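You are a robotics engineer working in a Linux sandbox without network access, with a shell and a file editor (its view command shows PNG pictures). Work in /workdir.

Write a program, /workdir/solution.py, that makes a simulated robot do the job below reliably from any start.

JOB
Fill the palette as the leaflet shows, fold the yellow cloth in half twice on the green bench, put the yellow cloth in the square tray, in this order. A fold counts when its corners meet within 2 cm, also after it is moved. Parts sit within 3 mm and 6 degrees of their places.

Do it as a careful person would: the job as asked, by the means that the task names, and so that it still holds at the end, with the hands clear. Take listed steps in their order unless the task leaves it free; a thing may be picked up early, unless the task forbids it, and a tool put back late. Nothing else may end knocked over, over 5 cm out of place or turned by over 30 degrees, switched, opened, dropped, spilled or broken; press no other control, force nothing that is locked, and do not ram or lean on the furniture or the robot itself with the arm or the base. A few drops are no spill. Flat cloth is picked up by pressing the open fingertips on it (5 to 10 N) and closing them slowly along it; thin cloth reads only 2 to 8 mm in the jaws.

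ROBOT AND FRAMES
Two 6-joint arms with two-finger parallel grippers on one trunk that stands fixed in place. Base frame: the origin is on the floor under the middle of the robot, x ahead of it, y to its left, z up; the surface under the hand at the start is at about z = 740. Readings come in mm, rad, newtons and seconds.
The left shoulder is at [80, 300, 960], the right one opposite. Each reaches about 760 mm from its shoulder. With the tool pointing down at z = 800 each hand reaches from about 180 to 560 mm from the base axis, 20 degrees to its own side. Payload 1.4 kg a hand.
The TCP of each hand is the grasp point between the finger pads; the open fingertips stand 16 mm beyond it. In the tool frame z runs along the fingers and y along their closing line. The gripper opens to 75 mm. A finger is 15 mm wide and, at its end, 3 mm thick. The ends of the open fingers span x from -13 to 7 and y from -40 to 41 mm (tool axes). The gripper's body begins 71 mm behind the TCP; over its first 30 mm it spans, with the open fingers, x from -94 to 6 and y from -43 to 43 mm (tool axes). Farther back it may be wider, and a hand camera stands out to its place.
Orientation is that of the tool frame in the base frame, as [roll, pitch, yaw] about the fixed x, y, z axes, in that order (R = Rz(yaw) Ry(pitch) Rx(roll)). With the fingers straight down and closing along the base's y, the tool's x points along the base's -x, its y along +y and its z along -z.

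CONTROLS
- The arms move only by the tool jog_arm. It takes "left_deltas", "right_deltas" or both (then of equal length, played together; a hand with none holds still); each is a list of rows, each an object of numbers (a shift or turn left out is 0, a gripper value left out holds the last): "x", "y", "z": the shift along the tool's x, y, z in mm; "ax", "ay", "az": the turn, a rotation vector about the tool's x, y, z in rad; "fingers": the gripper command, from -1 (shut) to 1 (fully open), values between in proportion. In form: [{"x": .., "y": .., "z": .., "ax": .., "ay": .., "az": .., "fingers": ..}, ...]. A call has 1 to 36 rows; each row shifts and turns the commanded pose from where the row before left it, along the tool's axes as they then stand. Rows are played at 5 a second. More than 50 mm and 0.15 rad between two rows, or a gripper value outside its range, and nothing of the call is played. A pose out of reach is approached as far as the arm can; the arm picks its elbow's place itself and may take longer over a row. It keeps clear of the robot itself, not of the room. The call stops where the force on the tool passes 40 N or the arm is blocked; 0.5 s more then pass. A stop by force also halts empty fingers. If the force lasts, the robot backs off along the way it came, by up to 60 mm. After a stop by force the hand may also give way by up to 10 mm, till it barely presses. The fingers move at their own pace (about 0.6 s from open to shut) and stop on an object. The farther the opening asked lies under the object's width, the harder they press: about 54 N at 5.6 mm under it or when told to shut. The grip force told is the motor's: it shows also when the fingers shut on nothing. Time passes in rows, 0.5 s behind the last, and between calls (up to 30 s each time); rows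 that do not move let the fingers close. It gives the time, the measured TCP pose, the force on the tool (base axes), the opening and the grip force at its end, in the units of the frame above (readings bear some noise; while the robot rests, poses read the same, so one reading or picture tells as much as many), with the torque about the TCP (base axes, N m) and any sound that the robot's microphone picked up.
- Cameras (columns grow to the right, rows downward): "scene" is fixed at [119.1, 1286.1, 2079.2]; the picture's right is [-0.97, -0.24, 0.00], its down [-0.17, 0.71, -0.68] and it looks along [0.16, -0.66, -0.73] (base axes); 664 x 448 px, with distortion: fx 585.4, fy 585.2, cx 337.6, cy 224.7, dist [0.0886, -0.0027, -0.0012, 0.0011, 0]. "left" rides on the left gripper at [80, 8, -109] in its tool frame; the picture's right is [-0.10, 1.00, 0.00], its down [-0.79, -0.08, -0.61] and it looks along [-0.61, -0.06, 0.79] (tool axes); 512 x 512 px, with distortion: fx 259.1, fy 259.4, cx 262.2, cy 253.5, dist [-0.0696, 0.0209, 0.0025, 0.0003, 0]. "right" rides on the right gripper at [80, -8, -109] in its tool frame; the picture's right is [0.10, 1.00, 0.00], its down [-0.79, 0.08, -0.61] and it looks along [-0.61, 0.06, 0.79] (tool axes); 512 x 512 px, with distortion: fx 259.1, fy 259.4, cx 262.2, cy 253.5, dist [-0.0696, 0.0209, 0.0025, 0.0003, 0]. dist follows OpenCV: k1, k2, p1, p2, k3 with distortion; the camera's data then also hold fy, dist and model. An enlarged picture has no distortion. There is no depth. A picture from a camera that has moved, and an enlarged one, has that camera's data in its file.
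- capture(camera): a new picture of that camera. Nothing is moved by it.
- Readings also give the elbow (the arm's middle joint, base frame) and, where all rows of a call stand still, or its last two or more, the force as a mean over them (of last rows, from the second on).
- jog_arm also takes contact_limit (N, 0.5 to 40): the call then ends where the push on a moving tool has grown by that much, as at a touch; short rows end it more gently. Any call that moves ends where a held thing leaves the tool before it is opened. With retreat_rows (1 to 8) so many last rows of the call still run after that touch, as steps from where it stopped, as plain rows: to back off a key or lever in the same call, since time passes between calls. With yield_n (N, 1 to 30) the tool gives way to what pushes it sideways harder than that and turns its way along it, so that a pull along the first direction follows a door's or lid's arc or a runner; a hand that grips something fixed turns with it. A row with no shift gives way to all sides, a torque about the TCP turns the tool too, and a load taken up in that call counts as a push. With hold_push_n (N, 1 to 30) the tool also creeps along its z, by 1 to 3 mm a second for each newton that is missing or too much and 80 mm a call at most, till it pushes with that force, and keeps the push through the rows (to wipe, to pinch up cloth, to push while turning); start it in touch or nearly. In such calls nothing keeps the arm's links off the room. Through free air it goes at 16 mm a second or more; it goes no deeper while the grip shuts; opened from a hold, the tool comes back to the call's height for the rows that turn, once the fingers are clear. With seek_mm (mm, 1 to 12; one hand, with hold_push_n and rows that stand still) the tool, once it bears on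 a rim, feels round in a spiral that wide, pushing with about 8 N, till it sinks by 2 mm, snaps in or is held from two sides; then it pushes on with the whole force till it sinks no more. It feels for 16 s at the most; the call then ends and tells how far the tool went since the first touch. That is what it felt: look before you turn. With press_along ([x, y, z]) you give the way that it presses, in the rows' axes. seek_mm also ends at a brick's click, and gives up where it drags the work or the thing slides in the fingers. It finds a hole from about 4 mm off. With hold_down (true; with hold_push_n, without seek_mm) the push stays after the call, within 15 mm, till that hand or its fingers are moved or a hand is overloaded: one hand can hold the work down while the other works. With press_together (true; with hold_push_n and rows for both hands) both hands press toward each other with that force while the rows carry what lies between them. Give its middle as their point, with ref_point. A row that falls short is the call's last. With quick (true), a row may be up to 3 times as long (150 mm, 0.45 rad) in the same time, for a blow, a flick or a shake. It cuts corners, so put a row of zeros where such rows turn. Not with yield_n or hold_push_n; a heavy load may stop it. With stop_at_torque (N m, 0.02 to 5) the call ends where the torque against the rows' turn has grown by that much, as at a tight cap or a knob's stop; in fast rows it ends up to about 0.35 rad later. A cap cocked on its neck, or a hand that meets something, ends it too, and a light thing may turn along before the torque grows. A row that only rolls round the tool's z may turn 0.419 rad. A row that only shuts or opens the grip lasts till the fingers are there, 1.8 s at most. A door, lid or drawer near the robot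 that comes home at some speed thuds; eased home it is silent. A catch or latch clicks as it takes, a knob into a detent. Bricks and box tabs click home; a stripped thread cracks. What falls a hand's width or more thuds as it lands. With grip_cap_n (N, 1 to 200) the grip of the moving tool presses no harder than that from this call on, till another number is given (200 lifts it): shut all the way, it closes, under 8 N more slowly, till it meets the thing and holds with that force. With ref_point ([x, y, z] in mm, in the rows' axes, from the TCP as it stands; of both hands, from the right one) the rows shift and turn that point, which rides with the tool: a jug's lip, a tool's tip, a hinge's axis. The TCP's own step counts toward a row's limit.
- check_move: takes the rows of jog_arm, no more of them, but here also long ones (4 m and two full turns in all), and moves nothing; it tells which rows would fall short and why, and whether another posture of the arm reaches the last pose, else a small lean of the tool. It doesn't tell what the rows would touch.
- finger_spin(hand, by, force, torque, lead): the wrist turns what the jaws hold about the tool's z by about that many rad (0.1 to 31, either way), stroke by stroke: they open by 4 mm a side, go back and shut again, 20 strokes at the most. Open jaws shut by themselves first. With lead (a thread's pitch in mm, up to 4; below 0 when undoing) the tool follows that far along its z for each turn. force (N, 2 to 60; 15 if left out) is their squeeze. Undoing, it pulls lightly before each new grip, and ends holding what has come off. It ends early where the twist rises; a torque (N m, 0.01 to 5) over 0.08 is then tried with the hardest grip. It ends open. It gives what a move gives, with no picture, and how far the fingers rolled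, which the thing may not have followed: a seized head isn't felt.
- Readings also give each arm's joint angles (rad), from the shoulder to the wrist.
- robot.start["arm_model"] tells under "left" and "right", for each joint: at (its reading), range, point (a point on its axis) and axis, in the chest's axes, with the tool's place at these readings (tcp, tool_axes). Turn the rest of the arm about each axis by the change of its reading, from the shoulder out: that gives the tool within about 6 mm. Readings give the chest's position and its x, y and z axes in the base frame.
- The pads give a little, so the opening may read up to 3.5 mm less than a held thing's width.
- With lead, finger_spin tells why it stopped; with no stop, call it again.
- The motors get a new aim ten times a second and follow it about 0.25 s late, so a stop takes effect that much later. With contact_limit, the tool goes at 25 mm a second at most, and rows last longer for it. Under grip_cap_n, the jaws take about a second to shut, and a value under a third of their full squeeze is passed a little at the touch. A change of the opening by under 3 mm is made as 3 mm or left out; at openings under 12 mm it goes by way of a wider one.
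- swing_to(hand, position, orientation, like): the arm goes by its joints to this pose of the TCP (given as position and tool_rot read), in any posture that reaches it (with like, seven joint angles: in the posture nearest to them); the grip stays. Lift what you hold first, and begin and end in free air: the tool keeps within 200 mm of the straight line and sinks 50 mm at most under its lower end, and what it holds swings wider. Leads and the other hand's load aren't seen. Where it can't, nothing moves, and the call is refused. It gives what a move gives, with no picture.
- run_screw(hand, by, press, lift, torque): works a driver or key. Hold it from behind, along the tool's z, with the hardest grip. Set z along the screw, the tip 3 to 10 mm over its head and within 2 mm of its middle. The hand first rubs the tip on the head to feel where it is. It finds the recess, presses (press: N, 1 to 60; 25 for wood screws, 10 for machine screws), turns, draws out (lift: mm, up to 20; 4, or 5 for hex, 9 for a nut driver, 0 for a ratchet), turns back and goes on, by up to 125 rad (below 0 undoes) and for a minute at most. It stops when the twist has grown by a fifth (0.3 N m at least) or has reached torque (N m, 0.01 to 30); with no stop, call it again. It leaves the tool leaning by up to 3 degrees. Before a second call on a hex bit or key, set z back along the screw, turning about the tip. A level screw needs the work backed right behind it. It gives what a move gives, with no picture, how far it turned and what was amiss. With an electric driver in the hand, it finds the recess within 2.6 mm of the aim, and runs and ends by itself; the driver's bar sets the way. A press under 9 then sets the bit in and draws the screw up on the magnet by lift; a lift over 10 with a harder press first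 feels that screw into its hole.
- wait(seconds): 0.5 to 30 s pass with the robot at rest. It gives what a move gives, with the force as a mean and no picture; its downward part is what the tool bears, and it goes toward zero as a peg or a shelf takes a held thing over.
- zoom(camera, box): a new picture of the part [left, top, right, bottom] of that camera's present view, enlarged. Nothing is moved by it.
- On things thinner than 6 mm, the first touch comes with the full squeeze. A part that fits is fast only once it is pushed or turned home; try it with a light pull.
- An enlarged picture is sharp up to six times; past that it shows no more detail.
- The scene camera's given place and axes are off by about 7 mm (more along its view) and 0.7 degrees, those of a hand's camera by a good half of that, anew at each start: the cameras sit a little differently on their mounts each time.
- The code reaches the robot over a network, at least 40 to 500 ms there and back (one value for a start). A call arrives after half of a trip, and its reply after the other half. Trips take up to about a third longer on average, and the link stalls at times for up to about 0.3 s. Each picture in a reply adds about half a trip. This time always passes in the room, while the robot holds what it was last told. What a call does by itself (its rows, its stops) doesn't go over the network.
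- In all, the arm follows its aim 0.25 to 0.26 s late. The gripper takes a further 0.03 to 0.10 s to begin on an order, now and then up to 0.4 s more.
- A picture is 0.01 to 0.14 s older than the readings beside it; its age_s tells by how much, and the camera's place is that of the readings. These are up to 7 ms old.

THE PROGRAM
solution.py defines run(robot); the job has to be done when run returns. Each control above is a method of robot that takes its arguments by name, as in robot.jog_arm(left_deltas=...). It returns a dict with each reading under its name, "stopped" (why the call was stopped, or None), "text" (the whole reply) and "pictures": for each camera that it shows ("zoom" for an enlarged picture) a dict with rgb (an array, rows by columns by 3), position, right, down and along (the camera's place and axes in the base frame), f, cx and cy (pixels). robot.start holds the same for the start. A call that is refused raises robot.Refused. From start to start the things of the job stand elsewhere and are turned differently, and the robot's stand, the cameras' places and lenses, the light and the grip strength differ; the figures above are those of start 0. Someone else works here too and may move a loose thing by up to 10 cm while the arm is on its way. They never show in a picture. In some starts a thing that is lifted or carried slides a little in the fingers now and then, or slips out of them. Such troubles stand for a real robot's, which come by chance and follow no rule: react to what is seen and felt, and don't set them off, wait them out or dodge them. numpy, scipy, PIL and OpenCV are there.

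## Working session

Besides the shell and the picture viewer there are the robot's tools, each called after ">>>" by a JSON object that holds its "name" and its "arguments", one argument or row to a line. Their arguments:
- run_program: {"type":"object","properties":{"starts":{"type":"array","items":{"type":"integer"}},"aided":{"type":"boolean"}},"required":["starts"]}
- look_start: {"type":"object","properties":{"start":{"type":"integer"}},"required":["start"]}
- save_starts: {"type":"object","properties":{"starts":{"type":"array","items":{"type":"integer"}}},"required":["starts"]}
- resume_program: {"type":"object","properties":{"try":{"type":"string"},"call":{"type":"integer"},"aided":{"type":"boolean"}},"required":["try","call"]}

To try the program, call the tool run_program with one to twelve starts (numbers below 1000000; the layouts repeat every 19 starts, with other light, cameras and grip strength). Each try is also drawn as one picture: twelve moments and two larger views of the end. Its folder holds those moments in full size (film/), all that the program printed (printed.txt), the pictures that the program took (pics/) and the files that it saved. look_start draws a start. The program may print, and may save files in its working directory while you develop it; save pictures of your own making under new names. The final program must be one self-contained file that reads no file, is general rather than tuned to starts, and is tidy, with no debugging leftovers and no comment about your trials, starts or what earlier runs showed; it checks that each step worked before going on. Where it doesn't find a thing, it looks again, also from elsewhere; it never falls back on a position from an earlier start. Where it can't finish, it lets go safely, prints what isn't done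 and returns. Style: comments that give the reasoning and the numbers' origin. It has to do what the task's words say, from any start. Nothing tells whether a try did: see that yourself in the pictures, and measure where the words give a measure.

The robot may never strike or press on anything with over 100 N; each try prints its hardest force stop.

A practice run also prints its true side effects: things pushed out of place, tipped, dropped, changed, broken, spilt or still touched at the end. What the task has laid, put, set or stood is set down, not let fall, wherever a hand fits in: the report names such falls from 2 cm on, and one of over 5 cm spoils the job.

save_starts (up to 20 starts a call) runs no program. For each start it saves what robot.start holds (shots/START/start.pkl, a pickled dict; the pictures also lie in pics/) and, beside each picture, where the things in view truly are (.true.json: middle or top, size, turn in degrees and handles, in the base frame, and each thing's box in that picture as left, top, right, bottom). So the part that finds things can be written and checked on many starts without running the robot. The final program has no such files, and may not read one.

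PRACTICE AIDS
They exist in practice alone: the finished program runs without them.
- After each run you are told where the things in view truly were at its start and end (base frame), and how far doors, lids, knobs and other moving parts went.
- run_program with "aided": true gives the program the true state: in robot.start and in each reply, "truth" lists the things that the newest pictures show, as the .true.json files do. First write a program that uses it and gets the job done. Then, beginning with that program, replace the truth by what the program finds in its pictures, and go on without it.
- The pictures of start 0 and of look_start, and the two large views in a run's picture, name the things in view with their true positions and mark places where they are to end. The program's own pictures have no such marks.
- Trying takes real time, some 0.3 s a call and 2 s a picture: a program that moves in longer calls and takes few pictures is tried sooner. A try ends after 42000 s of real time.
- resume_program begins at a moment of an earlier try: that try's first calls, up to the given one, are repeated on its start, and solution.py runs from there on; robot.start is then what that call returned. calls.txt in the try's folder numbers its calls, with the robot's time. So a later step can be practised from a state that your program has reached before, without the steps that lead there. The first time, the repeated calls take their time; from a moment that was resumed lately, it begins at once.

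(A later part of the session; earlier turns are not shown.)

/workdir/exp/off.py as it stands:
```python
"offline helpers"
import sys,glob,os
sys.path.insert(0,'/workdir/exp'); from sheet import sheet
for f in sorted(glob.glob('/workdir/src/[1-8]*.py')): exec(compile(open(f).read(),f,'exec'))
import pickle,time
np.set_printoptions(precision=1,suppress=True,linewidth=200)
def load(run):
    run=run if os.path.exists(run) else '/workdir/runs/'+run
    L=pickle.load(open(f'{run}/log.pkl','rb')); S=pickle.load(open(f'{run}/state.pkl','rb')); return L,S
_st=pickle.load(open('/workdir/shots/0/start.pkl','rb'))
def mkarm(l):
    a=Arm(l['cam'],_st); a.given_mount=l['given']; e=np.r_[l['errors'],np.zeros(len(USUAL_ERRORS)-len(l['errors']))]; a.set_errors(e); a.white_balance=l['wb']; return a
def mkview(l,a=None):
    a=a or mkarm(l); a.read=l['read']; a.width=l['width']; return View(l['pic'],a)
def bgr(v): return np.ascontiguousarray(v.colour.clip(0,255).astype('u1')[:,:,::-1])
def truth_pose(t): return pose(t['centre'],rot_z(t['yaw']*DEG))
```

```bash
cd /workdir; for s in 0 2 3 9 16 17 19; do echo "=== $s"; grep -v "stretch\|^     \[" runs/022_start$s/notes.txt | cut -c1-200; done
```

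```text
=== 0
room [ 422.5 -105.5  740. ] -106 7 tray [ 301. -294.  745.]
room [ 422.5 -105.5  740. ] -106 -123 tray [ 304. -426.  745.]
SEEN [[321, 6, 741], [405, -57, 741], [456, -59, 741], [457, 156, 741]] d [ 51 105 150 202 215 219] 0.27 791.0
  area 0.29 True [257.2 151.1 257.2 151.1] call 42 log 16 t 37.8
PAIR False [array([457.9, 156.9]), array([457.9, -63.9])] [-16, 36]
  sight right [457.9 -63.9 740. ] [-3.8  3.4  0. ] true [-1.9  4.9  1. ]
  pinch r -6.0 42.0 9.0 w 1.8 1.8 [[3, -4, 15]]
  sight left [457.9 156.9 740. ] [-2.7 -1.4  0. ] true [-1.9 -0.9  1. ]
  pinch l -6.0 42.0 5.0 w 3.1 3.1 [[-2, -15, 19]]
  hang [[315, 17, 754], [325, -230, 757], [330, -196, 1054], [326, 0, 1043]] d [196 247 290 299 367 368] 0.09 1070.0
  half 110.33318338118069 expected 127.048
SEEN [[276, 55, 741], [276, -252, 741], [569, -194, 741], [578, 9, 741]] d [203 299 305 307 385 399] 0.86 770.0
  area 0.90 True [307.7 321.9 307.7 321.9] call 78 log 23 t 100.2
PAIR True [array([275.8,  53.3]), array([ 271.9, -255. ])] [-139, 138]
TROUBLE a pose is out of reach
SEEN [[276, 55, 741], [276, -252, 741], [569, -194, 741], [578, 9, 741]] d [203 299 305 307 385 399] 0.86 770.0
  area 0.91 True [306.6 322.6 306.6 322.6] call 89 log 27 t 110.1
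PAIR True [array([275. ,  52.9]), array([ 271.2, -254.6])] [-139, 138]
TROUBLE a pose is out of reach
SEEN [[276, 55, 741], [276, -252, 741], [569, -194, 741], [578, 9, 741]] d [203 299 305 307 385 399] 0.86 770.0
  area 0.90 True [305.3 322.8 305.3 322.8] call 101 log 31 t 119.9
PAIR True [array([275.3,  53.1]), array([ 271.7, -254.7])] [-140, 138]
TROUBLE a pose is out of reach
SEEN [[276, 55, 741], [276, -252, 741], [569, -194, 741], [578, 9, 741]] d [203 299 305 307 385 399] 0.86 770.0
  area 0.90 True [306.4 322.5 306.4 322.5] call 113 log 35 t 130.0
PAIR True [array([275. ,  53.1]), array([ 271.4, -254.7])] [-139, 138]
TROUBLE a pose is out of reach
=== 2
room [422.5  14.5 740. ] 14 80 tray [ 328. -216.  745.]
room [422.5   0.  740. ] 14 -4 tray [ 328. -300.  745.]
SEEN [[369, 46, 741], [443, -25, 741], [477, -25, 741], [461, 190, 741]] d [ 34 103 129 171 216 216] 0.28 801.0
  area 0.29 True [248.  148.3 248.  148.3] call 42 log 16 t 44.9
PAIR False [array([463. , 192.2]), array([363.4,  83.3])] [-117, 59]
  sight left [463.  192.2 740. ] [-2.8 -2.1  0. ] true [-2.  -2.2  1. ]
  pinch l 8.0 32.0 9.0 w 2.1 2.1 [[17, -7, 15]]
  sight right [363.4  83.3 740. ] None true [  5.6 -37.3   1. ]
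  pinch r 8.0 32.0 9.0 w 3.1 3.1 [[19, -9, 7]]
  hang [[291, -80, 1046], [331, -118, 833], [346, -33, 798], [300, 73, 1040]] d [ 93 153 220 258 268 283] 0.12 1074.0
  half 68.24171006373496 expected 124.22
SEEN [[537, -79, 761], [387, -167, 747], [323, -32, 742], [532, 76, 741]] d [149 156 174 220 235 283] 0.41 786.0
  area 0.46 True [195.1 262.7 195.1 262.7] call 75 log 22 t 98.5
PAIR False [array([323.9, -33.8]), array([ 388.5, -168.9])] [-83, 102]
  sight left [323.9 -33.8 740. ] [-5.5 -7.2  0. ] true [-0.9  1.8  2. ]
  pinch l 8.0 32.0 5.0 w 0.0 0.0 [[18, 1, 13]]
  sight left [318.3 -41.  740. ] [ 0.8 -2.9  0. ] true [4.7 4.  1. ]
  pinch l 8.0 44.0 9.0 w 0.0 0.0 [[15, 1, 14]]
  sight left [319.1 -44.  740. ] [  9.4 -18.    0. ] true [12.9 -2.   5. ]
  call 103 jog_arm None [('left hand out of reach, approached as far as the arm can', "row 2 (row 2: the arm would meet the robot's body; short by 0.0 mm and 0.0 rad)")]
  pinch l 8.0 32.0 5.0 w 31.9 1.7 [[15, 1, 18]]
  sight right [ 388.5 -168.9  740. ] [-1.4  2.4  0. ] true [-1.5  1.9  6. ]
  call 109 jog_arm stopped in row 1 (right hand): the force on the tool passed its limit at 48 N (the readings are from after the stop) (hand on the other arm); the commanded pose is now the measured 
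TROUBLE stopped in row 1 (right hand): the force on the tool passed its limit at 48 N (the readings are from after the stop) (hand on the other arm); the commanded pose is now the measured one
SEEN [[536, -78, 761], [387, -167, 746], [338, -41, 741], [520, 74, 741]] d [135 154 174 202 215 275] 0.38 786.0
  area 0.42 True [180.7 267.4 180.7 267.4] call 121 log 30 t 159.2
PAIR False [array([513.9,  77.8]), array([341.7, -42.2])] [-144, 70]
  sight right [341.7 -42.2 740. ] [-3.9  1.3  0. ] true [-3.7  1.2  1. ]
  pinch r 8.0 32.0 5.0 w 0.0 0.0 [[-1, -14, 22]]
  sight right [337.8 -40.9 740. ] [-0.1  9.8  0. ] true [1.2 7.9 1. ]
  pinch r -6.0 42.0 5.0 w 2.1 2.1 [[-11, 1, 11]]
  sight left [513.9  77.8 740. ] [-1.3 -1.   0. ] true [13.1  0.2  2. ]
  pinch l 8.0 44.0 5.0 w 2.7 2.5 [[19, 0, 22]]
  hang [[342, 126, 830], [300, -142, 784], [308, -107, 1068], [303, 105, 1041]] d [214 216 275 286 335 356] 0.17 1072.0
  half 116.62677047953235 expected 121.392
SEEN [[458, 122, 766], [299, -120, 741], [573, -119, 756], [567, 82, 762]] d [116 201 267 274 291 336] 0.6 775.0
  area 0.64 True [269.  283.3 269.  283.3] call 169 log 38 t 248.3
PAIR False [array([459.4, 122.3]), array([ 300.4, -121.2])] [-47, 128]
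  sight right [ 300.4 -121.2  740. ] [-0.7  0.2  0. ] true [-1.4  1.2  1. ]
  pinch r 8.0 44.0 5.0 w 2.5 2.5 [[-1, -6, 26]]
  sight left [459.4 122.3 740. ] None true [-6.4 -2.3 25. ]
  pinch l 8.0 44.0 5.0 w 1.9 1.9 [[1, -1, -12]]
  hang [[307, 146, 1076], [303, -117, 1050], [311, -145, 779], [287, 109, 825]] d [254 259 264 273 319 416] 0.11 1087.0
  half 128.8876561931807 expected 115.736
SEEN [[538, 156, 759], [557, -114, 761], [289, -150, 741], [339, 127, 769]] d [201 271 271 283 325 395] 0.78 769.0
  area 0.86 True [320. 296. 320. 296.] call 201 log 44 t 308.4
PAIR False [array([340.4, 134.3]), array([ 291.9, -152. ])] [-146, 124]
  sight right [ 291.9 -152.   740. ] [-1.2  0.6  0. ] true [-2.9  2.   1. ]
  pinch r 8.0 32.0 9.0 w 0.0 0.0 [[-1, -26, 23]]
  sight right [ 290.7 -151.4  740. ] [-1.8 -3.6  0. ] true [-2.7 -2.6  1. ]
  pinch r 8.0 44.0 5.0 w 2.1 2.1 [[-1, -3, 21]]
  sight left [340.4 134.3 740. ] None true [-20.4 -14.3  26. ]
  pinch l 8.0 32.0 5.0 w 2.1 2.1 [[-14, -4, 15]]
=== 3
room [422.5  14.5 740. ] 14 74 tray [ 328. -219.  745.]
room [422.5   0.  740. ] 14 -4 tray [ 328. -297.  745.]
SEEN [[390, 145, 741], [445, 54, 741], [492, 32, 741], [565, 212, 741]] d [ 52 106 152 187 194 198] 0.25 791.0
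  area 0.26 True [167.4 238.9 167.4 238.9] call 43 log 16 t 44.5
PAIR False [array([401.8, 179. ]), array([421.6,  11.5])] [10, 57]
  sight left [401.8 179.  740. ] [ 0.8 -1.5  0. ] true [-11.8 -34.    1. ]
  pinch l 8.0 44.0 5.0 w 6.1 5.7 [[14, -2, 24]]
  sight right [421.6  11.5 740. ] None true [21.4 40.5  1. ]
  pinch r 8.0 32.0 9.0 w 1.9 1.9 [[-14, -16, 35]]
  hang [[302, 108, 1038], [330, -119, 1018], [341, -4, 882], [390, 75, 974]] d [114 131 178 196 208 230] 0.21 1093.0
  half 108.11367171718194 expected 119.97800000000001
SEEN [[545, 110, 751], [549, -84, 741], [426, -1, 741], [566, 56, 741]] d [ 59 141 148 151 163 194] 0.28 805.0
  area 0.32 True [235.3 183.5 235.3 183.5] call 88 log 26 t 111.3
PAIR False [array([521.2, 121.8]), array([428.9,  -2.9])] [-118, 94]
  sight right [428.9  -2.9 740. ] [-3.4  2.   0. ] true [-2.9  1.9  1. ]
  pinch r 8.0 44.0 9.0 w 0.0 0.0 [[2, -3, 20]]
  sight right [425.5  -0.9 740. ] [6.3 5.4 0. ] true [6.5 4.9 1. ]
  pinch r 8.0 32.0 9.0 w 0.0 0.0 [[2, -3, 20]]
  sight right [431.8   4.6 740. ] [-0.8  3.6  0. ] true [-1.8  4.4  1. ]
  pinch r -6.0 42.0 5.0 w 1.9 1.9 [[-3, 0, -2]]
  sight left [521.2 121.8 740. ] None true [ 24.8 -14.8   6. ]
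  pinch l 8.0 44.0 9.0 w 3.8 3.8 [[31, 10, 7]]
  hang [[267, 146, 1023], [358, 45, 895], [305, -122, 1073], [331, 69, 889]] d [ 37 167 187 250 266 275] 0.14 1085.0
  half 122.96280110916764 expected 121.392
SEEN [[514, 147, 770], [435, 53, 741], [576, -116, 770], [453, 62, 741]] d [ 20 109 126 218 222 270] 0.28 790.0
  area 0.31 True [261.  190.2 261.  190.2] call 159 log 39 t 225.7
PAIR False [array([626.3, 128.7]), array([581.4, -78.1])] [-42, 142]
  sight right [581.4 -78.1 740. ] None true [ -5.4 -37.9  30. ]
  pinch r 8.0 44.0 9.0 w 3.8 3.4 [[38, 18, 0]]
  sight left [626.3 128.7 740. ] None true [-108.3   -7.7   31. ]
  pinch l 8.0 32.0 5.0 w 0.0 0.0 [[66, 53, -35]]
  sight left [626.3 128.7 740. ] None true [-108.3   -7.7   31. ]
  pinch l 8.0 32.0 5.0 w 0.0 0.0 [[68, 54, -38]]
  sight left [626.3 128.7 740. ] None true [-107.3   -6.7   31. ]
  pinch l -6.0 42.0 5.0 w 0.0 0.0 [[66, 61, -35]]
  sight left [626.3 128.7 740. ] None true [-107.3   -7.7   31. ]
  pinch l 8.0 32.0 5.0 w 0.0 0.0 [[64, 50, -36]]
TROUBLE the jaws don't catch the cloth
=== 9
room [422.5   8.5 740. ] 8 63 tray [ 394. -240.  745.]
room [422.5   0.  740. ] 8 -6 tray [ 397. -309.  745.]
SEEN [[364, 108, 741], [425, 18, 741], [474, 13, 741], [548, 186, 743]] d [ 49 109 145 188 200 208] 0.24 791.0
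  area 0.26 True [168.5 226.6 168.5 226.6] call 45 log 16 t 42.4
PAIR False [array([552.7, 188.4]), array([477.3,  11.9])] [-74, 16]
  sight right [477.3  11.9 740. ] [-3.9  0.   0. ] true [-3.3  1.1  1. ]
  pinch r 8.0 44.0 9.0 w 1.9 1.9 [[3, -6, 18]]
  sight left [552.7 188.4 740. ] [-3.3 -4.5  0. ] true [-4.7 -0.4  3. ]
  pinch l -6.0 42.0 5.0 w 1.6 1.6 [[8, 0, -4]]
  hang [[266, 119, 757], [341, -132, 761], [283, -151, 1040], [304, 136, 1067]] d [262 286 289 313 392 408] 0.1 1072.0
  half 122.55475343957865 expected 121.392
SEEN [[251, 149, 743], [312, -111, 741], [566, -161, 746], [568, 144, 743]] d [259 267 305 317 361 442] 0.96 753.0
  area 1.02 True [316. 318. 316. 318.] call 81 log 23 t 106.0
PAIR False [array([574.4, 146. ]), array([ 569.8, -161.4])] [-50, 41]
  sight left [574.4 146.  740. ] [-2.9 -2.   0. ] true [-6.4 -2.   3. ]
  pinch l -6.0 42.0 5.0 w 2.5 2.5 [[6, 1, 13]]
  sight right [ 569.8 -161.4  740. ] [7.2 3.6 0. ] true [5.2 6.4 4. ]
  pinch r 8.0 44.0 5.0 w 1.9 1.9 [[-7, 1, 19]]
  hang [[278, 127, 765], [307, -168, 800], [321, -131, 1043], [311, 137, 1052]] d [246 268 289 298 382 396] 0.13 1074.0
  half 134.46755551223532 expected 121.392
SEEN [[260, 136, 743], [292, -163, 754], [589, -145, 741], [566, 138, 747]] d [284 298 301 306 407 433] 0.97 756.0
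  area 1.04 True [318.3 318.9 318.3 318.9] call 116 log 30 t 171.2
PAIR False [array([585.6, 112.4]), array([ 595.4, -147.2])] [-76, 49]
  sight right [ 595.4 -147.2  740. ] [-6.1  0.1  0. ] true [-6.4  2.2  1. ]
  pinch r 8.0 44.0 5.0 w 2.2 2.2 [[6, -3, 19]]
  sight left [585.6 112.4 740. ] [2.7 5.6 0. ] true [1.4 9.6 8. ]
  pinch l -6.0 42.0 5.0 w 2.8 2.8 [[0, 0, 12]]
  hang [[273, 142, 774], [292, -159, 790], [310, -135, 1050], [310, 130, 1060]] d [262 265 289 302 393 396] 0.11 1078.0
  half 131.73016839178203 expected 121.392
SEEN [[264, 138, 743], [296, -166, 757], [586, -157, 747], [571, 130, 749]] d [287 290 306 307 404 437] 0.98 757.0
  area 1.05 True [315.8 319.7 315.8 319.7] call 156 log 37 t 236.4
PAIR False [array([550.5, 142.5]), array([ 592.9, -159.3])] [-12, 52]
  call 157 jog_arm None [('left hand out of reach, approached as far as the arm can', "row 14 (row 14: the arm can't take that pose from this posture; short by 9.0 mm and 0.0 rad)")]
TROUBLE the hand fell short
SEEN [[264, 138, 743], [296, -166, 757], [586, -157, 747], [571, 130, 749]] d [287 290 306 307 404 437] 0.98 757.0
  area 1.05 True [314.7 319.6 314.7 319.6] call 168 log 41 t 252.8
PAIR False [array([561. , 151.9]), array([ 590.7, -157.6])] [-10, 51]
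  sight right [ 590.7 -157.6  740. ] [-0.5  1.   0. ] true [-4.7  0.6  7. ]
  pinch r -6.0 42.0 9.0 w 2.5 2.5 [[2, 1, 6]]
  sight left [561.  151.9 740. ] None true [ 24.  -32.9   9. ]
  pinch l 8.0 44.0 5.0 w 2.5 2.5 [[-15, 1, 12]]
  hang [[289, 152, 777], [306, -145, 777], [308, -145, 1065], [315, 121, 1071]] d [266 288 297 297 397 414] 0.11 1077.0
  half 135.9805763170515 expected 121.392
=== 16
room [422.5 -24.5 740. ] -24 59 tray [ 412. -234.  745.]
room [422.5 -24.5 740. ] -24 -43 tray [ 415. -336.  745.]
SEEN [[358, 8, 741], [421, -82, 741], [465, -92, 741], [516, 102, 744]] d [ 45 110 146 184 201 207] 0.23 802.0
  area 0.24 True [154.3 234.4 154.3 234.4] call 44 log 16 t 52.1
PAIR False [array([363.6,  37.8]), array([ 387. , -119.7])] [-129, 46]
  sight left [363.6  37.8 740. ] None true [ -5.6 -29.8   1. ]
  pinch l 8.0 44.0 9.0 w 3.6 3.6 [[-14, -16, 33]]
  sight right [ 387.  -119.7  740. ] None true [38.  35.7  1. ]
  pinch r -6.0 42.0 9.0 w 2.2 2.2 [[-22, -26, 41]]
  hang [[306, 63, 1045], [305, -153, 986], [315, -181, 882], [289, 124, 885]] d [108 172 224 294 295 306] 0.15 1089.0
  half 122.93456662602597 expected 121.392
SEEN [[530, 67, 743], [498, -146, 742], [391, -180, 741], [398, 136, 744]] d [112 149 215 283 299 316] 0.59 786.0
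  area 0.68 True [316. 222. 316. 222.] call 80 log 21 t 130.6
PAIR True [array([398.8, 138.7]), array([ 390.5, -179.2])] [-143, 139]
TROUBLE a pose is out of reach
SEEN [[530, 67, 743], [498, -146, 742], [391, -180, 741], [398, 136, 744]] d [112 149 215 283 299 316] 0.59 786.0
  area 0.68 True [318. 222. 318. 222.] call 92 log 25 t 143.7
PAIR True [array([399. , 138.6]), array([ 390.6, -179.4])] [-143, 139]
TROUBLE a pose is out of reach
SEEN [[530, 67, 743], [498, -146, 742], [391, -180, 741], [398, 136, 744]] d [112 149 215 283 299 316] 0.59 786.0
  area 0.68 True [318. 222. 318. 222.] call 102 log 29 t 156.8
PAIR True [array([399.1, 139. ]), array([ 390.8, -179.2])] [-143, 139]
TROUBLE a pose is out of reach
SEEN [[530, 67, 743], [498, -146, 742], [391, -180, 741], [398, 136, 744]] d [112 149 215 283 299 316] 0.59 786.0
  area 0.68 True [318. 222. 318. 222.] call 114 log 33 t 169.2
PAIR True [array([399. , 138.9]), array([ 390.7, -179. ])] [-143, 139]
TROUBLE a pose is out of reach
=== 17
room [422.5  30.  740. ] 54 54 tray [ 355. -252.  745.]
room [422.5  11.7 740. ] 54 12 tray [ 358. -294.  745.]
SEEN [[380, 107, 741], [446, 21, 741], [498, 16, 741], [501, 206, 755]] d [ 52 108 149 157 191 194] 0.24 794.0
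  area 0.25 True [158.9 229.5 158.9 229.5] call 42 log 16 t 38.0
PAIR False [array([389.4, 142.7]), array([429.1, -18.4])] [-115, 55]
  sight left [389.4 142.7 740. ] None true [ -9.4 -35.7   1. ]
  pinch l -6.0 42.0 9.0 w 3.6 3.2 [[-7, -7, 33]]
  sight right [429.1 -18.4 740. ] [5.9 9.6 0. ] true [19.9 38.4  1. ]
  pinch r 8.0 44.0 5.0 w 2.2 2.2 [[-6, -26, 17]]
  hang [[265, 132, 1040], [312, -115, 1032], [370, -56, 862], [265, 137, 875]] d [165 189 220 252 279 301] 0.21 1073.0
  half 106.91358278247907 expected 121.392
SEEN [[516, 139, 764], [491, -100, 741], [384, -71, 741], [392, 144, 742]] d [111 126 215 241 249 263] 0.44 785.0
  area 0.49 True [286.8 209.8 286.8 209.8] call 77 log 22 t 93.7
PAIR False [array([394.3, 144.4]), array([387.6, -73.4])] [-84, 128]
  sight right [387.6 -73.4 740. ] [0.8 0.6 0. ] true [-3.6  2.4  1. ]
  pinch r 8.0 44.0 5.0 w 2.0 2.0 [[-7, -10, 19]]
  sight left [394.3 144.4 740. ] [-18.  -13.6   0. ] true [-16.3  -9.4   3. ]
  pinch l 8.0 32.0 9.0 w 2.4 2.2 [[-2, -21, 22]]
  hang [[348, 138, 797], [319, -141, 778], [306, -84, 1051], [308, 102, 1042]] d [186 251 279 281 340 359] 0.12 1083.0
  half 118.80850930289208 expected 119.97800000000001
SEEN [[409, 124, 741], [292, -133, 741], [603, -122, 743], [559, 92, 768]] d [156 220 282 311 313 350] 0.73 783.0
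  area 0.79 True [262. 326. 262. 326.] call 116 log 29 t 153.8
PAIR False [array([411.7, 123.9]), array([ 295. , -135.2])] [-54, 131]
  sight right [ 295.  -135.2  740. ] [-3.6  0.   0. ] true [-3.   2.2  1. ]
  pinch r -6.0 42.0 9.0 w 2.2 2.2 [[-1, 0, 17]]
  sight left [411.7 123.9 740. ] [-5.1 -1.9  0. ] true [-6.7  0.1  1. ]
  pinch l 8.0 32.0 5.0 w 2.4 2.4 [[16, -8, 22]]
  hang [[274, 108, 987], [309, -140, 1053], [307, -19, 807], [359, 144, 907]] d [122 198 223 259 274 323] 0.19 1076.0
  half 156.9860516701206 expected 125.634
SEEN [[457, 128, 748], [541, -129, 760], [294, 5, 741], [438, 111, 743]] d [ 26 179 204 262 271 282] 0.51 775.0
  area 0.57 True [277.3 307.7 277.3 307.7] call 152 log 36 t 224.0
PAIR False [array([296.1,   2.8]), array([ 553.6, -143.3])] [-82, 134]
  sight left [296.1   2.8 740. ] [-3.3 -5.3  0. ] true [-2.1  2.2  1. ]
  pinch l 8.0 44.0 5.0 w 0.0 0.0 [[9, -10, 21]]
  sight left [292.8  -2.5 740. ] [-1.6 -5.9  0. ] true [0.2 2.5 1. ]
  pinch l 8.0 44.0 9.0 w 0.0 0.0 [[9, -10, 20]]
  sight left [291.2  -8.5 740. ] [-1.7 -5.4  0. ] true [0.8 3.5 1. ]
  pinch l 8.0 32.0 9.0 w 1.8 1.8 [[11, -12, 20]]
  sight right [ 553.6 -143.3  740. ] None true [-35.6  11.3  20. ]
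  pinch r 8.0 32.0 9.0 w 0.8 0.8 [[-29, -18, 9]]
  sight right [ 553.6 -143.3  740. ] None true [-38.6  19.3   8. ]
  pinch r 8.0 44.0 9.0 w 0.4 0.4 [[-30, -17, 9]]
  sight right [ 553.6 -143.3  740. ] None true [-35.6  23.3   8. ]
=== 19
room [422.5 -99.5 740. ] -100 7 tray [ 304. -294.  745.]
room [ 422.5 -102.5  740. ] -102 -119 tray [ 304. -420.  745.]
SEEN [[321, 6, 741], [405, -57, 741], [456, -59, 741], [457, 156, 741]] d [ 51 105 150 202 215 219] 0.27 791.0
  area 0.29 True [256.  149.9 256.  149.9] call 43 log 16 t 54.6
PAIR False [array([458.9, 158. ]), array([459.7, -62. ])] [-17, 36]
  sight left [458.9 158.  740. ] [-0.5 -0.1  0. ] true [-1.9 -2.   1. ]
  pinch l -6.0 42.0 9.0 w 2.8 2.8 [[0, 2, 18]]
  sight right [459.7 -62.  740. ] [-8.5  0.9  0. ] true [-5.7  2.   1. ]
  pinch r -6.0 42.0 9.0 w 2.2 2.2 [[-6, -6, 18]]
  hang [[299, 34, 761], [336, -228, 759], [319, -220, 1043], [309, 3, 1048]] d [223 265 285 289 371 380] 0.08 1072.0
  half 114.12716376416469 expected 127.048
SEEN [[279, 51, 741], [285, -258, 741], [574, -242, 754], [564, 18, 741]] d [261 287 290 309 392 416] 0.9 767.0
  area 0.96 True [304. 324. 304. 324.] call 79 log 23 t 129.8
PAIR True [array([281.8,  49.4]), array([ 283.6, -260.3])] [-139, 137]
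TROUBLE a pose is out of reach
SEEN [[279, 51, 741], [285, -258, 741], [574, -242, 754], [564, 18, 741]] d [261 287 290 309 392 416] 0.9 767.0
  area 0.96 True [306. 324. 306. 324.] call 90 log 27 t 144.8
PAIR True [array([281.9,  49.8]), array([ 284. , -259.9])] [-139, 137]
TROUBLE a pose is out of reach
SEEN [[279, 51, 741], [285, -258, 741], [574, -242, 754], [564, 18, 741]] d [261 287 290 309 392 416] 0.9 767.0
  area 0.96 True [305.9 323.5 305.9 323.5] call 101 log 31 t 159.1
PAIR True [array([281.9,  49.1]), array([ 283.9, -260.1])] [-138, 137]
TROUBLE a pose is out of reach
SEEN [[279, 51, 741], [285, -258, 741], [574, -242, 754], [564, 18, 741]] d [261 287 290 309 392 416] 0.9 767.0
  area 0.96 True [305.8 324.9 305.8 324.9] call 112 log 35 t 173.6
PAIR True [array([281.7,  49.8]), array([ 283.8, -259.6])] [-137, 137]
TROUBLE a pose is out of reach
```

```bash
cd /workdir; cat exp/show.py; cat exp/rounds.py; cat src/35_bench.py
```

```text
import sys,glob,pickle
sys.path.insert(0,'/workdir/exp'); from sheet import sheet
# show.py RUNNO "ids" cols size [starts]
ims=[];tags=[]
for r in sorted(glob.glob(f'/workdir/runs/{int(sys.argv[1]):03d}_*')):
    if len(sys.argv)>5 and r.split('start')[-1] not in sys.argv[5].split(','): continue
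    L=pickle.load(open(r+'/log.pkl','rb')); n=len(L)
    for i in eval(sys.argv[2]):
        if -n<=i<n: ims.append(L[i]['pic']['rgb'][:,:,::-1]); tags.append(f"s{r.split('start')[-1]} {i%n} {L[i]['cam'][0]} {L[i]['tag']}")
sheet(ims,int(sys.argv[3]),int(sys.argv[4]),tags=tags)
exec(open('/workdir/exp/off.py').read())
# rounds.py RUN [starts] [size]: mosaic of every see_cloth (4 views) with true corners and found corners
import re
ims=[];tags=[];rows=[]
for r in sorted(glob.glob(f'/workdir/runs/{int(sys.argv[1]):03d}_*'),key=lambda r:int(r.split('start')[-1].split('_')[0])):
    s=r.split('start')[-1]
    if len(sys.argv)>2 and sys.argv[2]!='all' and s not in sys.argv[2].split(','): continue
    L,S=load(r); row=[]
    for n in map(int,re.findall(r' log (\d+) t',open(r+'/notes.txt').read())):
        A={l['cam']:mkarm(l) for l in L[n-4:n]}; vs=[mkview(l,A[l['cam']]) for l in L[n-4:n]]
        oc=np.array(L[n-1]['truth']['yellow cloth']['own_corners']); c=Cloth(vs); m=c.middle
        g=Grid(m[:2]-215,m[:2]+215,1.0); acc=np.zeros(g.shape+(3,)); w=np.zeros(g.shape)
        for v in vs:
            k=v.from_above(v.clear_of_hand(3),g,741)*np.exp(-norm(g.points(0)[...,:2]-v.pose[:2,3])/8)*1e12
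            acc+=v.from_above(v.colour,g,741)*k[...,None]; w+=k
        im=np.ascontiguousarray((acc/np.maximum(w,1e-30)[...,None]).clip(0,255).astype('u1').transpose(1,0,2)[::-1,::-1,::-1])
        P=lambda p:tuple((430-g.cells(p)[::-1]).round().astype(int))
        for i,p in enumerate(oc): cv2.circle(im,P(p),8,(255,0,0),1); cv2.putText(im,str(i),P(p+[-25,-5,0]),0,.6,(255,0,0),2)
        for k in c.corners: cv2.circle(im,P(k.point),3,(0,0,255),-1); cv2.putText(im,'%.1f'%k.doubt,P(k.point+[6,14,0]),0,.55,(255,255,255),2)
        row.append((im,f's{s} {n} {L[n-1]["tag"]}'))
    rows.append(row)
cols=max(map(len,rows))
for row in rows:
    for im,t in row+[(np.zeros((9,9,3),'u1'),'')]*(cols-len(row)): ims.append(im); tags.append(t)
sheet(ims,cols,int(sys.argv[3]) if len(sys.argv)>3 else 300,tags=tags)


# ------------------------------------------------------------------ the bench

# Under white light the bench has a hue of 85 to 110 degrees and a saturation near 0.18; board
# and tray have 30 to 35 and 0.4 to 0.55, the cloth 37 to 50 (60 in a glare) and 0.6 or more.
TIPS = np.array([1.0, 0.0, 16.0])  # the middle of the fingertips' ends, in tool axes


def hue_and_saturation(colour):
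    hsv = cv2.cvtColor(np.asarray(colour, np.float32).reshape(-1, 1, 3), cv2.COLOR_RGB2HSV).reshape(np.shape(colour))
    return hsv[..., 0], hsv[..., 1]


def materials(view):
    """Masks of the bench's green, of wood and of the cloth's yellow."""
    hue, saturation = hue_and_saturation(blur(view.colour, 0.7))
    clear = view.clear_of_hand()
    green = (hue > 62) & (hue < 135) & (saturation > 0.085) & (saturation < 0.32)
    yellow = (hue < 64) & (saturation > np.interp(hue, [33, 38, 50], [1.0, 0.55, 0.38]))
    wood = (hue > 27) & (hue < 42) & (saturation > 0.25) & (saturation < 0.66) & ~yellow
    return green & clear, wood & clear, yellow & clear


def depth_inside(mask, cell):
    """How far (mm) each cell of a mask lies from its edge."""
    return cv2.distanceTransform(mask.astype(np.uint8), cv2.DIST_L2, cv2.DIST_MASK_PRECISE) * cell


def largest_part(mask):
    labels, count = ndimage.label(mask)
    return labels == np.bincount(labels.ravel(), minlength=2)[1:].argmax() + 1


def on_tips(point, R):
    """The TCP pose that puts the fingertips at a point."""
    return pose(point - R @ TIPS, R)


def tips_of(T):
    return apply(T, TIPS)


class Bench:
    """Maps of the bench, from pictures that both hands take from high above it."""

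    grid = Grid((100, -600), (860, 760), 3.0)

    def __init__(self, views, palette):
        self.views, grid = views, self.grid
        votes = np.zeros((5,) + grid.shape)
        for view in views:
            green, wood, yellow = materials(view)
            # At half a pan's height, a cell is free air if bench or board shows behind it.
            for index, (mask, height) in enumerate([(green, 0), (wood, 9), (yellow, 5), (green | wood, 14), (view.clear_of_hand(), 14)]):
                votes[index] += view.from_above(mask, grid, BENCH + height)
        green, self.wood, yellow, free = votes[:4] > 0.5 * np.maximum(votes[4], 1)
        self.bare = ndimage.binary_opening(votes[0] > 0.5, iterations=2)
        self.cloth = largest_part(ndimage.binary_opening(yellow, iterations=2))
        self.to_cloth = depth_inside(~self.cloth, grid.cell)
        points = grid.points(PALETTE_TOP)
        local = apply(inverse(palette), points)
        self.palette = within(local[..., 0], local[..., 1], np.add(PALETTE_HALF, 4))
        x = points[..., 0]
        self.near = np.percentile(np.where(green, x, np.inf).min(1)[green.any(1)], 30)
        # All else that stands there is either large, as the leaflet and the shelves are, or may be a pan.
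        standing = ~free & ~self.palette & (self.to_cloth > 6)
        solid = depth_inside(depth_inside(~standing, grid.cell) < 7, grid.cell) > 40
        self.large = depth_inside(~solid, grid.cell) < 36
        self.small = standing & ~self.large & (x > self.near)
        self.far = ndimage.minimum_filter1d(np.where(self.large & (x > 450), x, x.max()).min(1), 11)

    def has_room(self, points):
        """Whether points are clear of what stands at the back; the leaflet leans back by 0.73 mm a mm."""
        far = np.interp(points[:, 1], self.grid.low[1] + np.arange(len(self.far)) * self.grid.cell, self.far)
        return np.all(points[:, 0] < far + 0.6 * (points[:, 2] - BENCH))

    def allows(self, arm, T, floor=BENCH + 30, margin=0.05):
        """Whether the arm reaches T, with the hand's body above `floor` and all of the hand in free room."""
        points = apply(T, HAND)
        return (points[HAND[:, 2] < 0, 2].min() > floor and hand_is_clear(arm, T, BENCH - 25, margin)
                and self.has_room(points[HAND[:, 2] < 0]))


def survey(rig, palette):
    """Looks over the whole bench with both hands, near to far, and parks them."""
    views = []
    rig.move_both({arm: [above(arm)] for arm in rig.arms}, opening=JAW)
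    for x, z, lean in ((250, 1020, 0.0), (380, 1000, 0.15), (460, 1020, 0.42)):
        rig.move_both({arm: [pose([x, y, z], hand_down(0, lean))] for arm, y in zip(rig.arms, (330, -180))})
        views += [rig.look(arm) for arm in rig.arms]
    rig.move(rig.right, parked(rig.right))
    return Bench(views, palette)


def above(arm, height=BENCH + 130, T=None):
    """A pose, or the present one, raised till the fingertips are at a height; far out it also draws back."""
    low = arm.goal if T is None else T
    T = shifted(low, UP * max(0, height - tips_of(low)[2]))
    while arm.slack(T) < 0.02 and norm(T[:2, 3] - arm.base[:2]) > 300:
        T = shifted(T, -5 * level(heading(T[:3, 3] - arm.base)))
    return T if arm.slack(T) >= 0 else low


def draw_back(rig):
    """Raises both hands, and takes those that are near the middle out toward their own sides."""
    rig.move_both({arm: [above(arm, BENCH + 100)] for arm in rig.arms})
    rig.move_both({arm: [above(arm, BENCH + 130, shifted(arm.goal, [0, arm.side * max(0, 200 - arm.side * arm.goal[1, 3]), 0]))] for arm in rig.arms})


def hover(rig, bench, arm, point, distance, turn=0.0):
    """Brings a hand's camera to look at a point from as steeply above as it gets; tells whether it could."""
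    outward = heading(point - arm.base)
    for lean in np.arange(0, 0.9, 0.08):
        for yaw in (turn, turn + 0.9, turn - 0.9, 1.7, -1.7):
            T = camera_on(arm, hand_down(outward + yaw, lean, outward), point, distance, (0, -0.55))
            if tips_of(T)[2] > BENCH + 70 and bench.allows(arm, T, BENCH + 90, 0.08):
                rig.move(arm, above(arm, min(tips_of(T)[2], BENCH + 100)), T)
                return True
    return False


def leaning(arm, tips, yaw, margin=0.08):
    """The fingertips at a point, the hand turned to `yaw` and leant outward no more than the reach needs."""
    for lean in np.arange(0, 1.5, 0.05):
        T = on_tips(tips, hand_down(yaw, lean, heading(tips - arm.base)))
        if arm.slack(T) > margin:
            return T
    raise Disturbed("a point is out of reach")


def yaw_of(T):
    return heading(np.cross(T[:3, 1], UP))


def stances(bench, arm, tips, across):
    """The poses with the fingertips on a point and the jaws closing along a heading, each with its cost."""
    for yaw in (across - np.pi / 2, across + np.pi / 2):
        for lean in np.arange(-0.49, 0.71, 0.07):
            T = on_tips(tips, hand_down(yaw, lean))
            if bench.allows(arm, T, BENCH + 25, 0.07) and arm.slack(shifted(T, UP * 35)) > 0.02:
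                yield abs(lean) + 0.2 * abs(arm.joints(T)[5]), T


def stance(bench, arm, tips, across):
    return min(stances(bench, arm, tips, across), key=lambda each: each[0], default=(0, None))[1]


def pinch(rig, arm, T, opening, force):
    """Presses the open fingertips on cloth from close above, and shuts them slowly along it."""
    rig.move(arm, shifted(T, UP * 10), step=20, opening=opening)
    rig.settle({arm: shifted(T, UP * 10)}, 1.5, 3)
    rig.play({arm: [shifted(T, -UP * 2)]}, step=6)
    # The soft joints take two seconds to build up the push. The jaws shut by 4 mm a row, since they mangle steps under 3 mm.
    rows = [{"fingers": finger_command(w)} for w in [opening] * 9 + [*np.linspace(opening, 0, int(opening / 4) + 1), 0]]
    rig.send({arm: rows}, hold_push_n=force, press_along=[float(v) for v in T[:3, :3].T @ -UP])
    arm.opening, arm.aim = 0, arm.read


def draw_cloth_aside(rig, bench, height):
    """Takes the cloth where it is widest, and draws it to a bare place away from the pans."""
    grid, points = bench.grid, bench.grid.points(BENCH)
    middle = points[np.unravel_index(depth_inside(bench.cloth, grid.cell).argmax(), grid.shape)]
    taken = depth_inside(bench.bare | (bench.to_cloth < 12), grid.cell) < 12
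    # A hidden pan most likely lies under the cloth's side that is toward the palette.
    cost = 2.0 * taken + (bench.to_cloth < 35) * np.clip(0.3 + (points[..., 1] - middle[1]) / 100, 0, 1.5)
    moves = []
    for by in (length * level(angle) for length in (70, 100, 130) for angle in np.arange(0, 2 * np.pi, 0.25)):
        for arm in rig.arms:
            if norm((middle + by - arm.base)[:2]) < 540 and 270 < (middle + by)[0] < 510:
                moves.append((grid.sample(cost, points[bench.cloth] + by).mean() + norm(middle - arm.base) / 5000, arm, by))
    _, arm, by = min(moves, key=lambda move: move[0], default=(0, None, None))
    T = arm and stance(bench, arm, middle, heading(cv2.PCACompute(points[bench.cloth], None)[1][0]) + np.pi / 2)
    if T is None:
        raise Disturbed("the hand can't get at the cloth")
    note('aside', arm.name, middle, by)
    rig.move(rig.other(arm), above(rig.other(arm)), parked(rig.other(arm)))
    rig.move(arm, above(arm), above(arm, BENCH + 90, T), opening=55)
    pinch(rig, arm, T, 55, 5.0)
    rig.play({arm: [leaning(arm, middle + share * by + UP * z, yaw_of(T)) for share, z in ((0, height), (1, height), (1, 12))]}, step=25)
    rig.fingers([arm], 55)
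    rig.move(arm, above(arm), parked(arm))
```

```bash
cd /workdir; python3 exp/rounds.py 22 0,2,3,9,13,14,16,17,21 250 2>&1 | tail -3; cat src/10_base.py
```

```text
import cv2
import numpy as np
from scipy import ndimage
from scipy.optimize import least_squares
from scipy.spatial.transform import Rotation

# Lengths are in mm and angles in rad. A pose is a 4 x 4 matrix in the base frame.
DEG = np.pi / 180
UP = np.array([0.0, 0.0, 1.0])
BENCH = 740.0  # height of the bench top; the calibration takes it as its datum


class GiveUp(Exception):
    """A step can't be done."""


class Disturbed(Exception):
    """A move didn't run as planned; the step has to look again and start over."""


# ------------------------------------------------------------------ geometry

def rot_x(a):
    c, s = np.cos(a), np.sin(a)
    return np.array([[1, 0, 0], [0, c, -s], [0, s, c]])


def rot_y(a):
    c, s = np.cos(a), np.sin(a)
    return np.array([[c, 0, s], [0, 1, 0], [-s, 0, c]])


def rot_z(a):
    c, s = np.cos(a), np.sin(a)
    return np.array([[c, -s, 0], [s, c, 0], [0, 0, 1]])


def rot(vector):
    return cv2.Rodrigues(np.array(vector, float))[0]


def rot_vector(R):
    return Rotation.from_matrix(R).as_rotvec()


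def pose(p=(0, 0, 0), R=np.eye(3)):
    T = np.eye(4)
    T[:3, :3], T[:3, 3] = R, p
    return T


def inverse(T):
    return pose(-T[:3, :3].T @ T[:3, 3], T[:3, :3].T)


def apply(T, points):
    return np.asarray(points, float) @ T[:3, :3].T + T[:3, 3]


def shifted(T, by):
    return pose(T[:3, 3] + by, T[:3, :3])


def norm(v):
    return np.linalg.norm(v, axis=-1)


def unit(v):
    v = np.asarray(v, float)
    return v / np.maximum(norm(v), 1e-9)[..., None]


def heading(v):
    return np.arctan2(v[1], v[0])


def level(angle):
    """The level unit vector with that heading."""
    return np.array([np.cos(angle), np.sin(angle), 0.0])


def wrap(angle):
    return (angle + np.pi) % (2 * np.pi) - np.pi


def at_height(xy, z):
    return np.array([xy[0], xy[1], z], float)


def hand_down(yaw, lean=0.0, toward=None):
    """Fingers down with the camera looking along `yaw`, then leant so that they point `toward` a heading."""
    toward = yaw if toward is None else toward
    return rot_z(toward) @ rot_y(-lean) @ rot_z(yaw - toward) @ rot_y(np.pi)


# ------------------------------------------------------------------ the arms

# Link lengths of robot.start["arm_model"], brought to zero angles. Joints: base yaw, three
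# parallel pitches, wrist yaw, roll. The left arm is the mirror image of the right one.
UPPER_ARM, FOREARM, WRIST, SHOULDER_OUT = 264.0, np.array([-60.0, 0, 245.0]), 74.0, 20.0
WRIST_TO_TCP = np.array([44.0, 0, 166.3])
# The joints' ranges; the elbow's begins where the arm is straight (0.24 rad).
JOINT_LOW = np.array([-2.5, -1.53, 0.30, -1.53, -1.53, -2.05])
JOINT_HIGH = np.array([2.5, 2.05, 3.05, 1.53, 1.53, 2.05])
ROW_MM, ROW_RAD, CALL_ROWS = 45.0, 0.135, 36  # just inside the limits of jog_arm
ROW_JOINT = 0.16  # what a joint follows in one row without falling behind
JAW = 75.0
# What the calibration expects of an arm (see Arm.set_errors), and the spread about it.
USUAL_ERRORS = np.r_[np.zeros(6), np.array([0.3, 0.1, 0.9]) * DEG, np.zeros(9)]
ERROR_SPREAD = np.r_[np.array([0.7, 0.6, 0.6, 2.0, 2.0, 3.0, 0.3, 0.3, 0.3]) * DEG,
                     np.full(3, 4.0), np.full(3, 0.4 * DEG), np.full(3, 4.0)]
# Outermost points of a hand (tool axes): open fingertips, finger roots, body, camera, wrist motors.
HAND = np.array([[x, side * y, z] for side in (-1, 1) for x, y, z in
                 [(6, 40, 16), (-4, 40, 16), (10, 68, -68), (-94, 68, -68), (98, 22, -95), (98, 22, -130),
                  (-95, 45, -170), (5, 45, -170), (-95, 45, -280), (5, 45, -280)]], float)


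class Arm:
    """Kinematics of one arm, and the map between the poses that are read and the true ones."""

    def __init__(self, name, start):
        self.name = name
        self.side = 1 if name == "left" else -1
        self.base = np.array([60.0, 300.0 * self.side, 960.0])
        self.update(start)
        self.aim = self.read                # the commanded pose, in the terms of the readings
        self.opening = self.width           # the commanded opening
        self.given_mount = inverse(self.read) @ camera_pose(start["pictures"][name])
        self.white_balance = np.ones(3, np.float32)
        self.set_errors(USUAL_ERRORS)
        self.lens = View(start["pictures"][name], self)

    def update(self, reply):
        turn = Rotation.from_euler("xyz", reply[self.name + "_tool_rot"]).as_matrix()
        self.read = pose(reply[self.name + "_position"], turn)
        self.width = reply[self.name + "_gripper_width"]
        self.force = np.array(reply[self.name + "_ft_force"])

    def set_errors(self, errors):
        """Six joint zero errors, three sags, the camera's shift and turn, and the TCP's error amid its work space."""
        self.errors = errors
        middle = self.joints(pose(self.base + [330, 0, -160], hand_down(0)))
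        self.offset = errors[15:18] + (self.forward(middle) - self.forward(middle + self.bend(middle)))[:3, 3]
        self.mount = pose(self.given_mount[:3, 3] + errors[9:12], rot(errors[12:15]) @ self.given_mount[:3, :3])

    def bend(self, q):
        """How far the links stand from their motors: a zero error, and a sag that grows with the lever."""
        upper, fore, hand = np.sin(q[1]), np.sin(q[1] + q[2] - 0.24), np.sin(q[1] + q[2] + q[3])
        levers = [0, upper + 0.6 * fore + 0.2 * hand - 0.8, fore + 0.3 * hand - 0.9, hand, 0, 0]
        return self.errors[:6] + np.r_[0, self.errors[6:9], 0, 0] * levers

    def forward(self, q):
        pitch = np.cumsum(q[1:4])
        wrist = (rot_y(pitch[0]) @ UP * UPPER_ARM + rot_y(pitch[1]) @ FOREARM
                 + rot_y(pitch[2]) @ UP * WRIST + [SHOULDER_OUT, 0, 0])
        R = rot_z(q[0]) @ rot_y(pitch[2]) @ rot_x(q[4]) @ rot_z(q[5])
        return pose(self.base + rot_z(q[0]) @ wrist + R @ WRIST_TO_TCP, R)

    def joints(self, T):
        """The elbow-up joint angles of a pose; too far away, they are those of the straight arm."""
        wrist = T[:3, 3] - T[:3, :3] @ WRIST_TO_TCP - self.base
        yaw = heading(wrist)
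        M = rot_z(-yaw) @ T[:3, :3]
        pitch = np.arctan2(M[0, 2], M[2, 2]) % (2 * np.pi)
        out = norm(wrist[:2]) - SHOULDER_OUT - WRIST * np.sin(pitch)
        up = wrist[2] - WRIST * np.cos(pitch)
        fore = norm(FOREARM)
        bow = np.arccos(np.clip((out ** 2 + up ** 2 - UPPER_ARM ** 2 - fore ** 2) / (2 * UPPER_ARM * fore), -1, 1))
        shoulder = np.arctan2(out, up) - np.arctan2(fore * np.sin(bow), UPPER_ARM + fore * np.cos(bow))
        elbow = bow + np.arctan2(-FOREARM[0], FOREARM[2])
        return np.array([yaw, shoulder, elbow, pitch - shoulder - elbow,
                         -np.arcsin(np.clip(M[1, 2], -1, 1)), np.arctan2(M[1, 0], M[1, 1])])

    def true_of(self, read):
        q = self.joints(read)
        return shifted(self.forward(q + self.bend(q)), self.offset)

    def motors_for(self, T):
        q = self.joints(shifted(T, -self.offset))
        return q - self.bend(q - self.bend(q))

    def slack(self, T):
        """How far (rad) the nearest joint is from its end at a true pose; below 0 it is out of reach."""
        q = self.joints(shifted(T, -self.offset))
        if q[2] < JOINT_LOW[2]:
            return -1.0
        both = np.array([q, q - self.bend(q)])  # the links have their stops, the motors their ranges
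        return min((both - JOINT_LOW).min(), (JOINT_HIGH - both).min())

    @property
    def pose(self):
        return self.true_of(self.read)

    @property
    def goal(self):
        """The true pose that the present command stands for."""
        return self.true_of(self.aim)

    def between(self, start, q_end, share):
        """A straight line for the TCP, with the turn of a move by joints, which never winds the wrist up."""
        q_start = self.joints(start)
        by_joints = self.forward(q_start + share * (q_end - q_start))
        straight = pose((1 - share) * start[:3, 3] + share * self.forward(q_end)[:3, 3], by_joints[:3, :3])
        for part in np.linspace(1, 0, 11):
            T = shifted(by_joints, part * (straight[:3, 3] - by_joints[:3, 3]))
            q = self.joints(T)
            if np.all(q > JOINT_LOW) and np.all(q < JOINT_HIGH):
                break
        return T


class Rig:
    """The robot: moves in true poses, and pictures with true camera poses."""

    def __init__(self, robot):
        self.robot = robot
        self.left, self.right = Arm("left", robot.start), Arm("right", robot.start)
        self.arms = (self.left, self.right)

    def other(self, arm):
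        return self.right if arm is self.left else self.left

    def take(self, reply):
        for arm in self.arms:
            arm.update(reply)
        return reply

    def wait(self, seconds=0.5):
        self.take(self.robot.wait(seconds=seconds))

    def send(self, rows, **options):
        """Plays rows ({arm: list}); gives why they were stopped, or None."""
        for first in range(0, len(next(iter(rows.values()))), CALL_ROWS):
            deltas = {arm.name + "_deltas": part[first:first + CALL_ROWS] for arm, part in rows.items()}
            reply = self.take(self.robot.jog_arm(**deltas, **options))
            if reply["stopped"] or "out of reach" in reply["text"]:
                return reply["stopped"] or "the hand fell short"
        return None

    def play(self, paths, step=ROW_MM, opening=None, loaded=False, **options):
        """Moves the arms together through true poses ({arm: [poses]}), `step` mm a row at most.

        `loaded` tells that the hands are meant to end held back by something.
        """
        aims = {arm: [arm.aim] for arm in paths}
        for ends in zip(*paths.values()):
            if any(arm.slack(T) < 0 for arm, T in zip(paths, ends)):
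                raise Disturbed("a pose is out of reach")
            goals = [arm.motors_for(T) for arm, T in zip(paths, ends)]
            count = 1
            while True:
                legs = [[aims[arm][-1]] + [arm.between(aims[arm][-1], q, (i + 1) / count) for i in range(count)]
                        for arm, q in zip(paths, goals)]
                steps = [inverse(a) @ b for leg in legs for a, b in zip(leg, leg[1:])]
                turns = [np.abs(np.diff([arm.joints(T) for T in leg], axis=0)).max() for arm, leg in zip(paths, legs)]
                excess = max(max(norm(d[:3, 3]) / step, norm(rot_vector(d[:3, :3])) / ROW_RAD) for d in steps)
                excess = max(excess, min(max(turns) / ROW_JOINT, 30 / count))
                if excess <= 1:
                    break
                count = int(np.ceil(count * excess))
            for arm, leg in zip(paths, legs):
                aims[arm] += leg[1:]
        rows = {}
        for arm, chain in aims.items():
            if opening is not None:
                arm.opening = opening
            steps = [inverse(a) @ b for a, b in zip(chain, chain[1:])]
            rows[arm] = [dict(zip(("x", "y", "z", "ax", "ay", "az", "fingers"),
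                                  map(float, [*d[:3, 3], *rot_vector(d[:3, :3]), finger_command(arm.opening)])))
                         for d in steps]
        stopped = self.send(rows, **options)
        for arm, chain in aims.items():
            # The robot doesn't tell its command, and shifts it at stops and after pressing. In free
            # air the tool rests within 5 mm of it, so the readings draw the belief back.
            miss = inverse(chain[-1]) @ arm.read
            share = 1.0 if stopped else 0.0 if loaded else 1.0 if norm(miss[:3, 3]) > 7 else 0.4
            arm.aim = chain[-1] @ pose(share * miss[:3, 3], rot(share * rot_vector(miss[:3, :3])))
        return stopped

    def move_both(self, paths, **options):
        stopped = self.play(paths, **options)
        if stopped:
            raise Disturbed(stopped)

    def move(self, arm, *path, **options):
        self.move_both({arm: list(path)}, **options)

    def settle(self, goals, within=1.5, tries=4):
        """Takes out what the joints' friction leaves between the hands and their poses ({arm: pose})."""
        for _ in range(tries):
            off = {arm: [T] for arm, T in goals.items() if norm(T[:3, 3] - arm.pose[:3, 3]) > within}
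            if not off:
                return
            for arm in off:
                arm.aim = arm.read
            self.move_both(off)

    def fingers(self, arms, opening, rows=1, **options):
        """Brings the jaws to an opening, evenly over so many rows."""
        steps = {arm: [{"fingers": finger_command(w)} for w in np.linspace(arm.opening, opening, rows + 1)[1:]] for arm in arms}
        for arm in arms:
            arm.opening = opening
        return self.send(steps, **options)

    def look(self, arm, point=None, span=None):
        """A picture of a hand's camera; with a point, enlarged so that it is `span` mm wide there."""
        for _ in range(5):
            if point is None:
                picture = self.robot.capture(camera=arm.name)["pictures"][arm.name]
            else:
                local = apply(inverse(arm.pose @ arm.mount), point)
                half = np.clip(span / 2 * arm.lens.focal[0] / norm(local), 43, 255)
                middle = np.clip(arm.lens.pixels(local), half, 512 - half)
                box = [int(v) for v in (*(middle - half), *(middle + half))]
                picture = self.robot.zoom(camera=arm.name, box=box)["pictures"]["zoom"]
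            before, arm.read = arm.read, camera_pose(picture) @ inverse(arm.given_mount)
            # A picture is older than its pose, so it only counts if the arm has been at rest.
            if norm(arm.read[:3, 3] - before[:3, 3]) < 0.6:
                break
        return View(picture, arm)


def finger_command(opening):
    return float(np.clip(2 * opening / JAW - 1, -1, 1))


def camera_pose(picture):
    axes = np.column_stack([picture["right"], picture["down"], picture["along"]])
    return pose(picture["position"], Rotation.from_matrix(axes).as_matrix())
```

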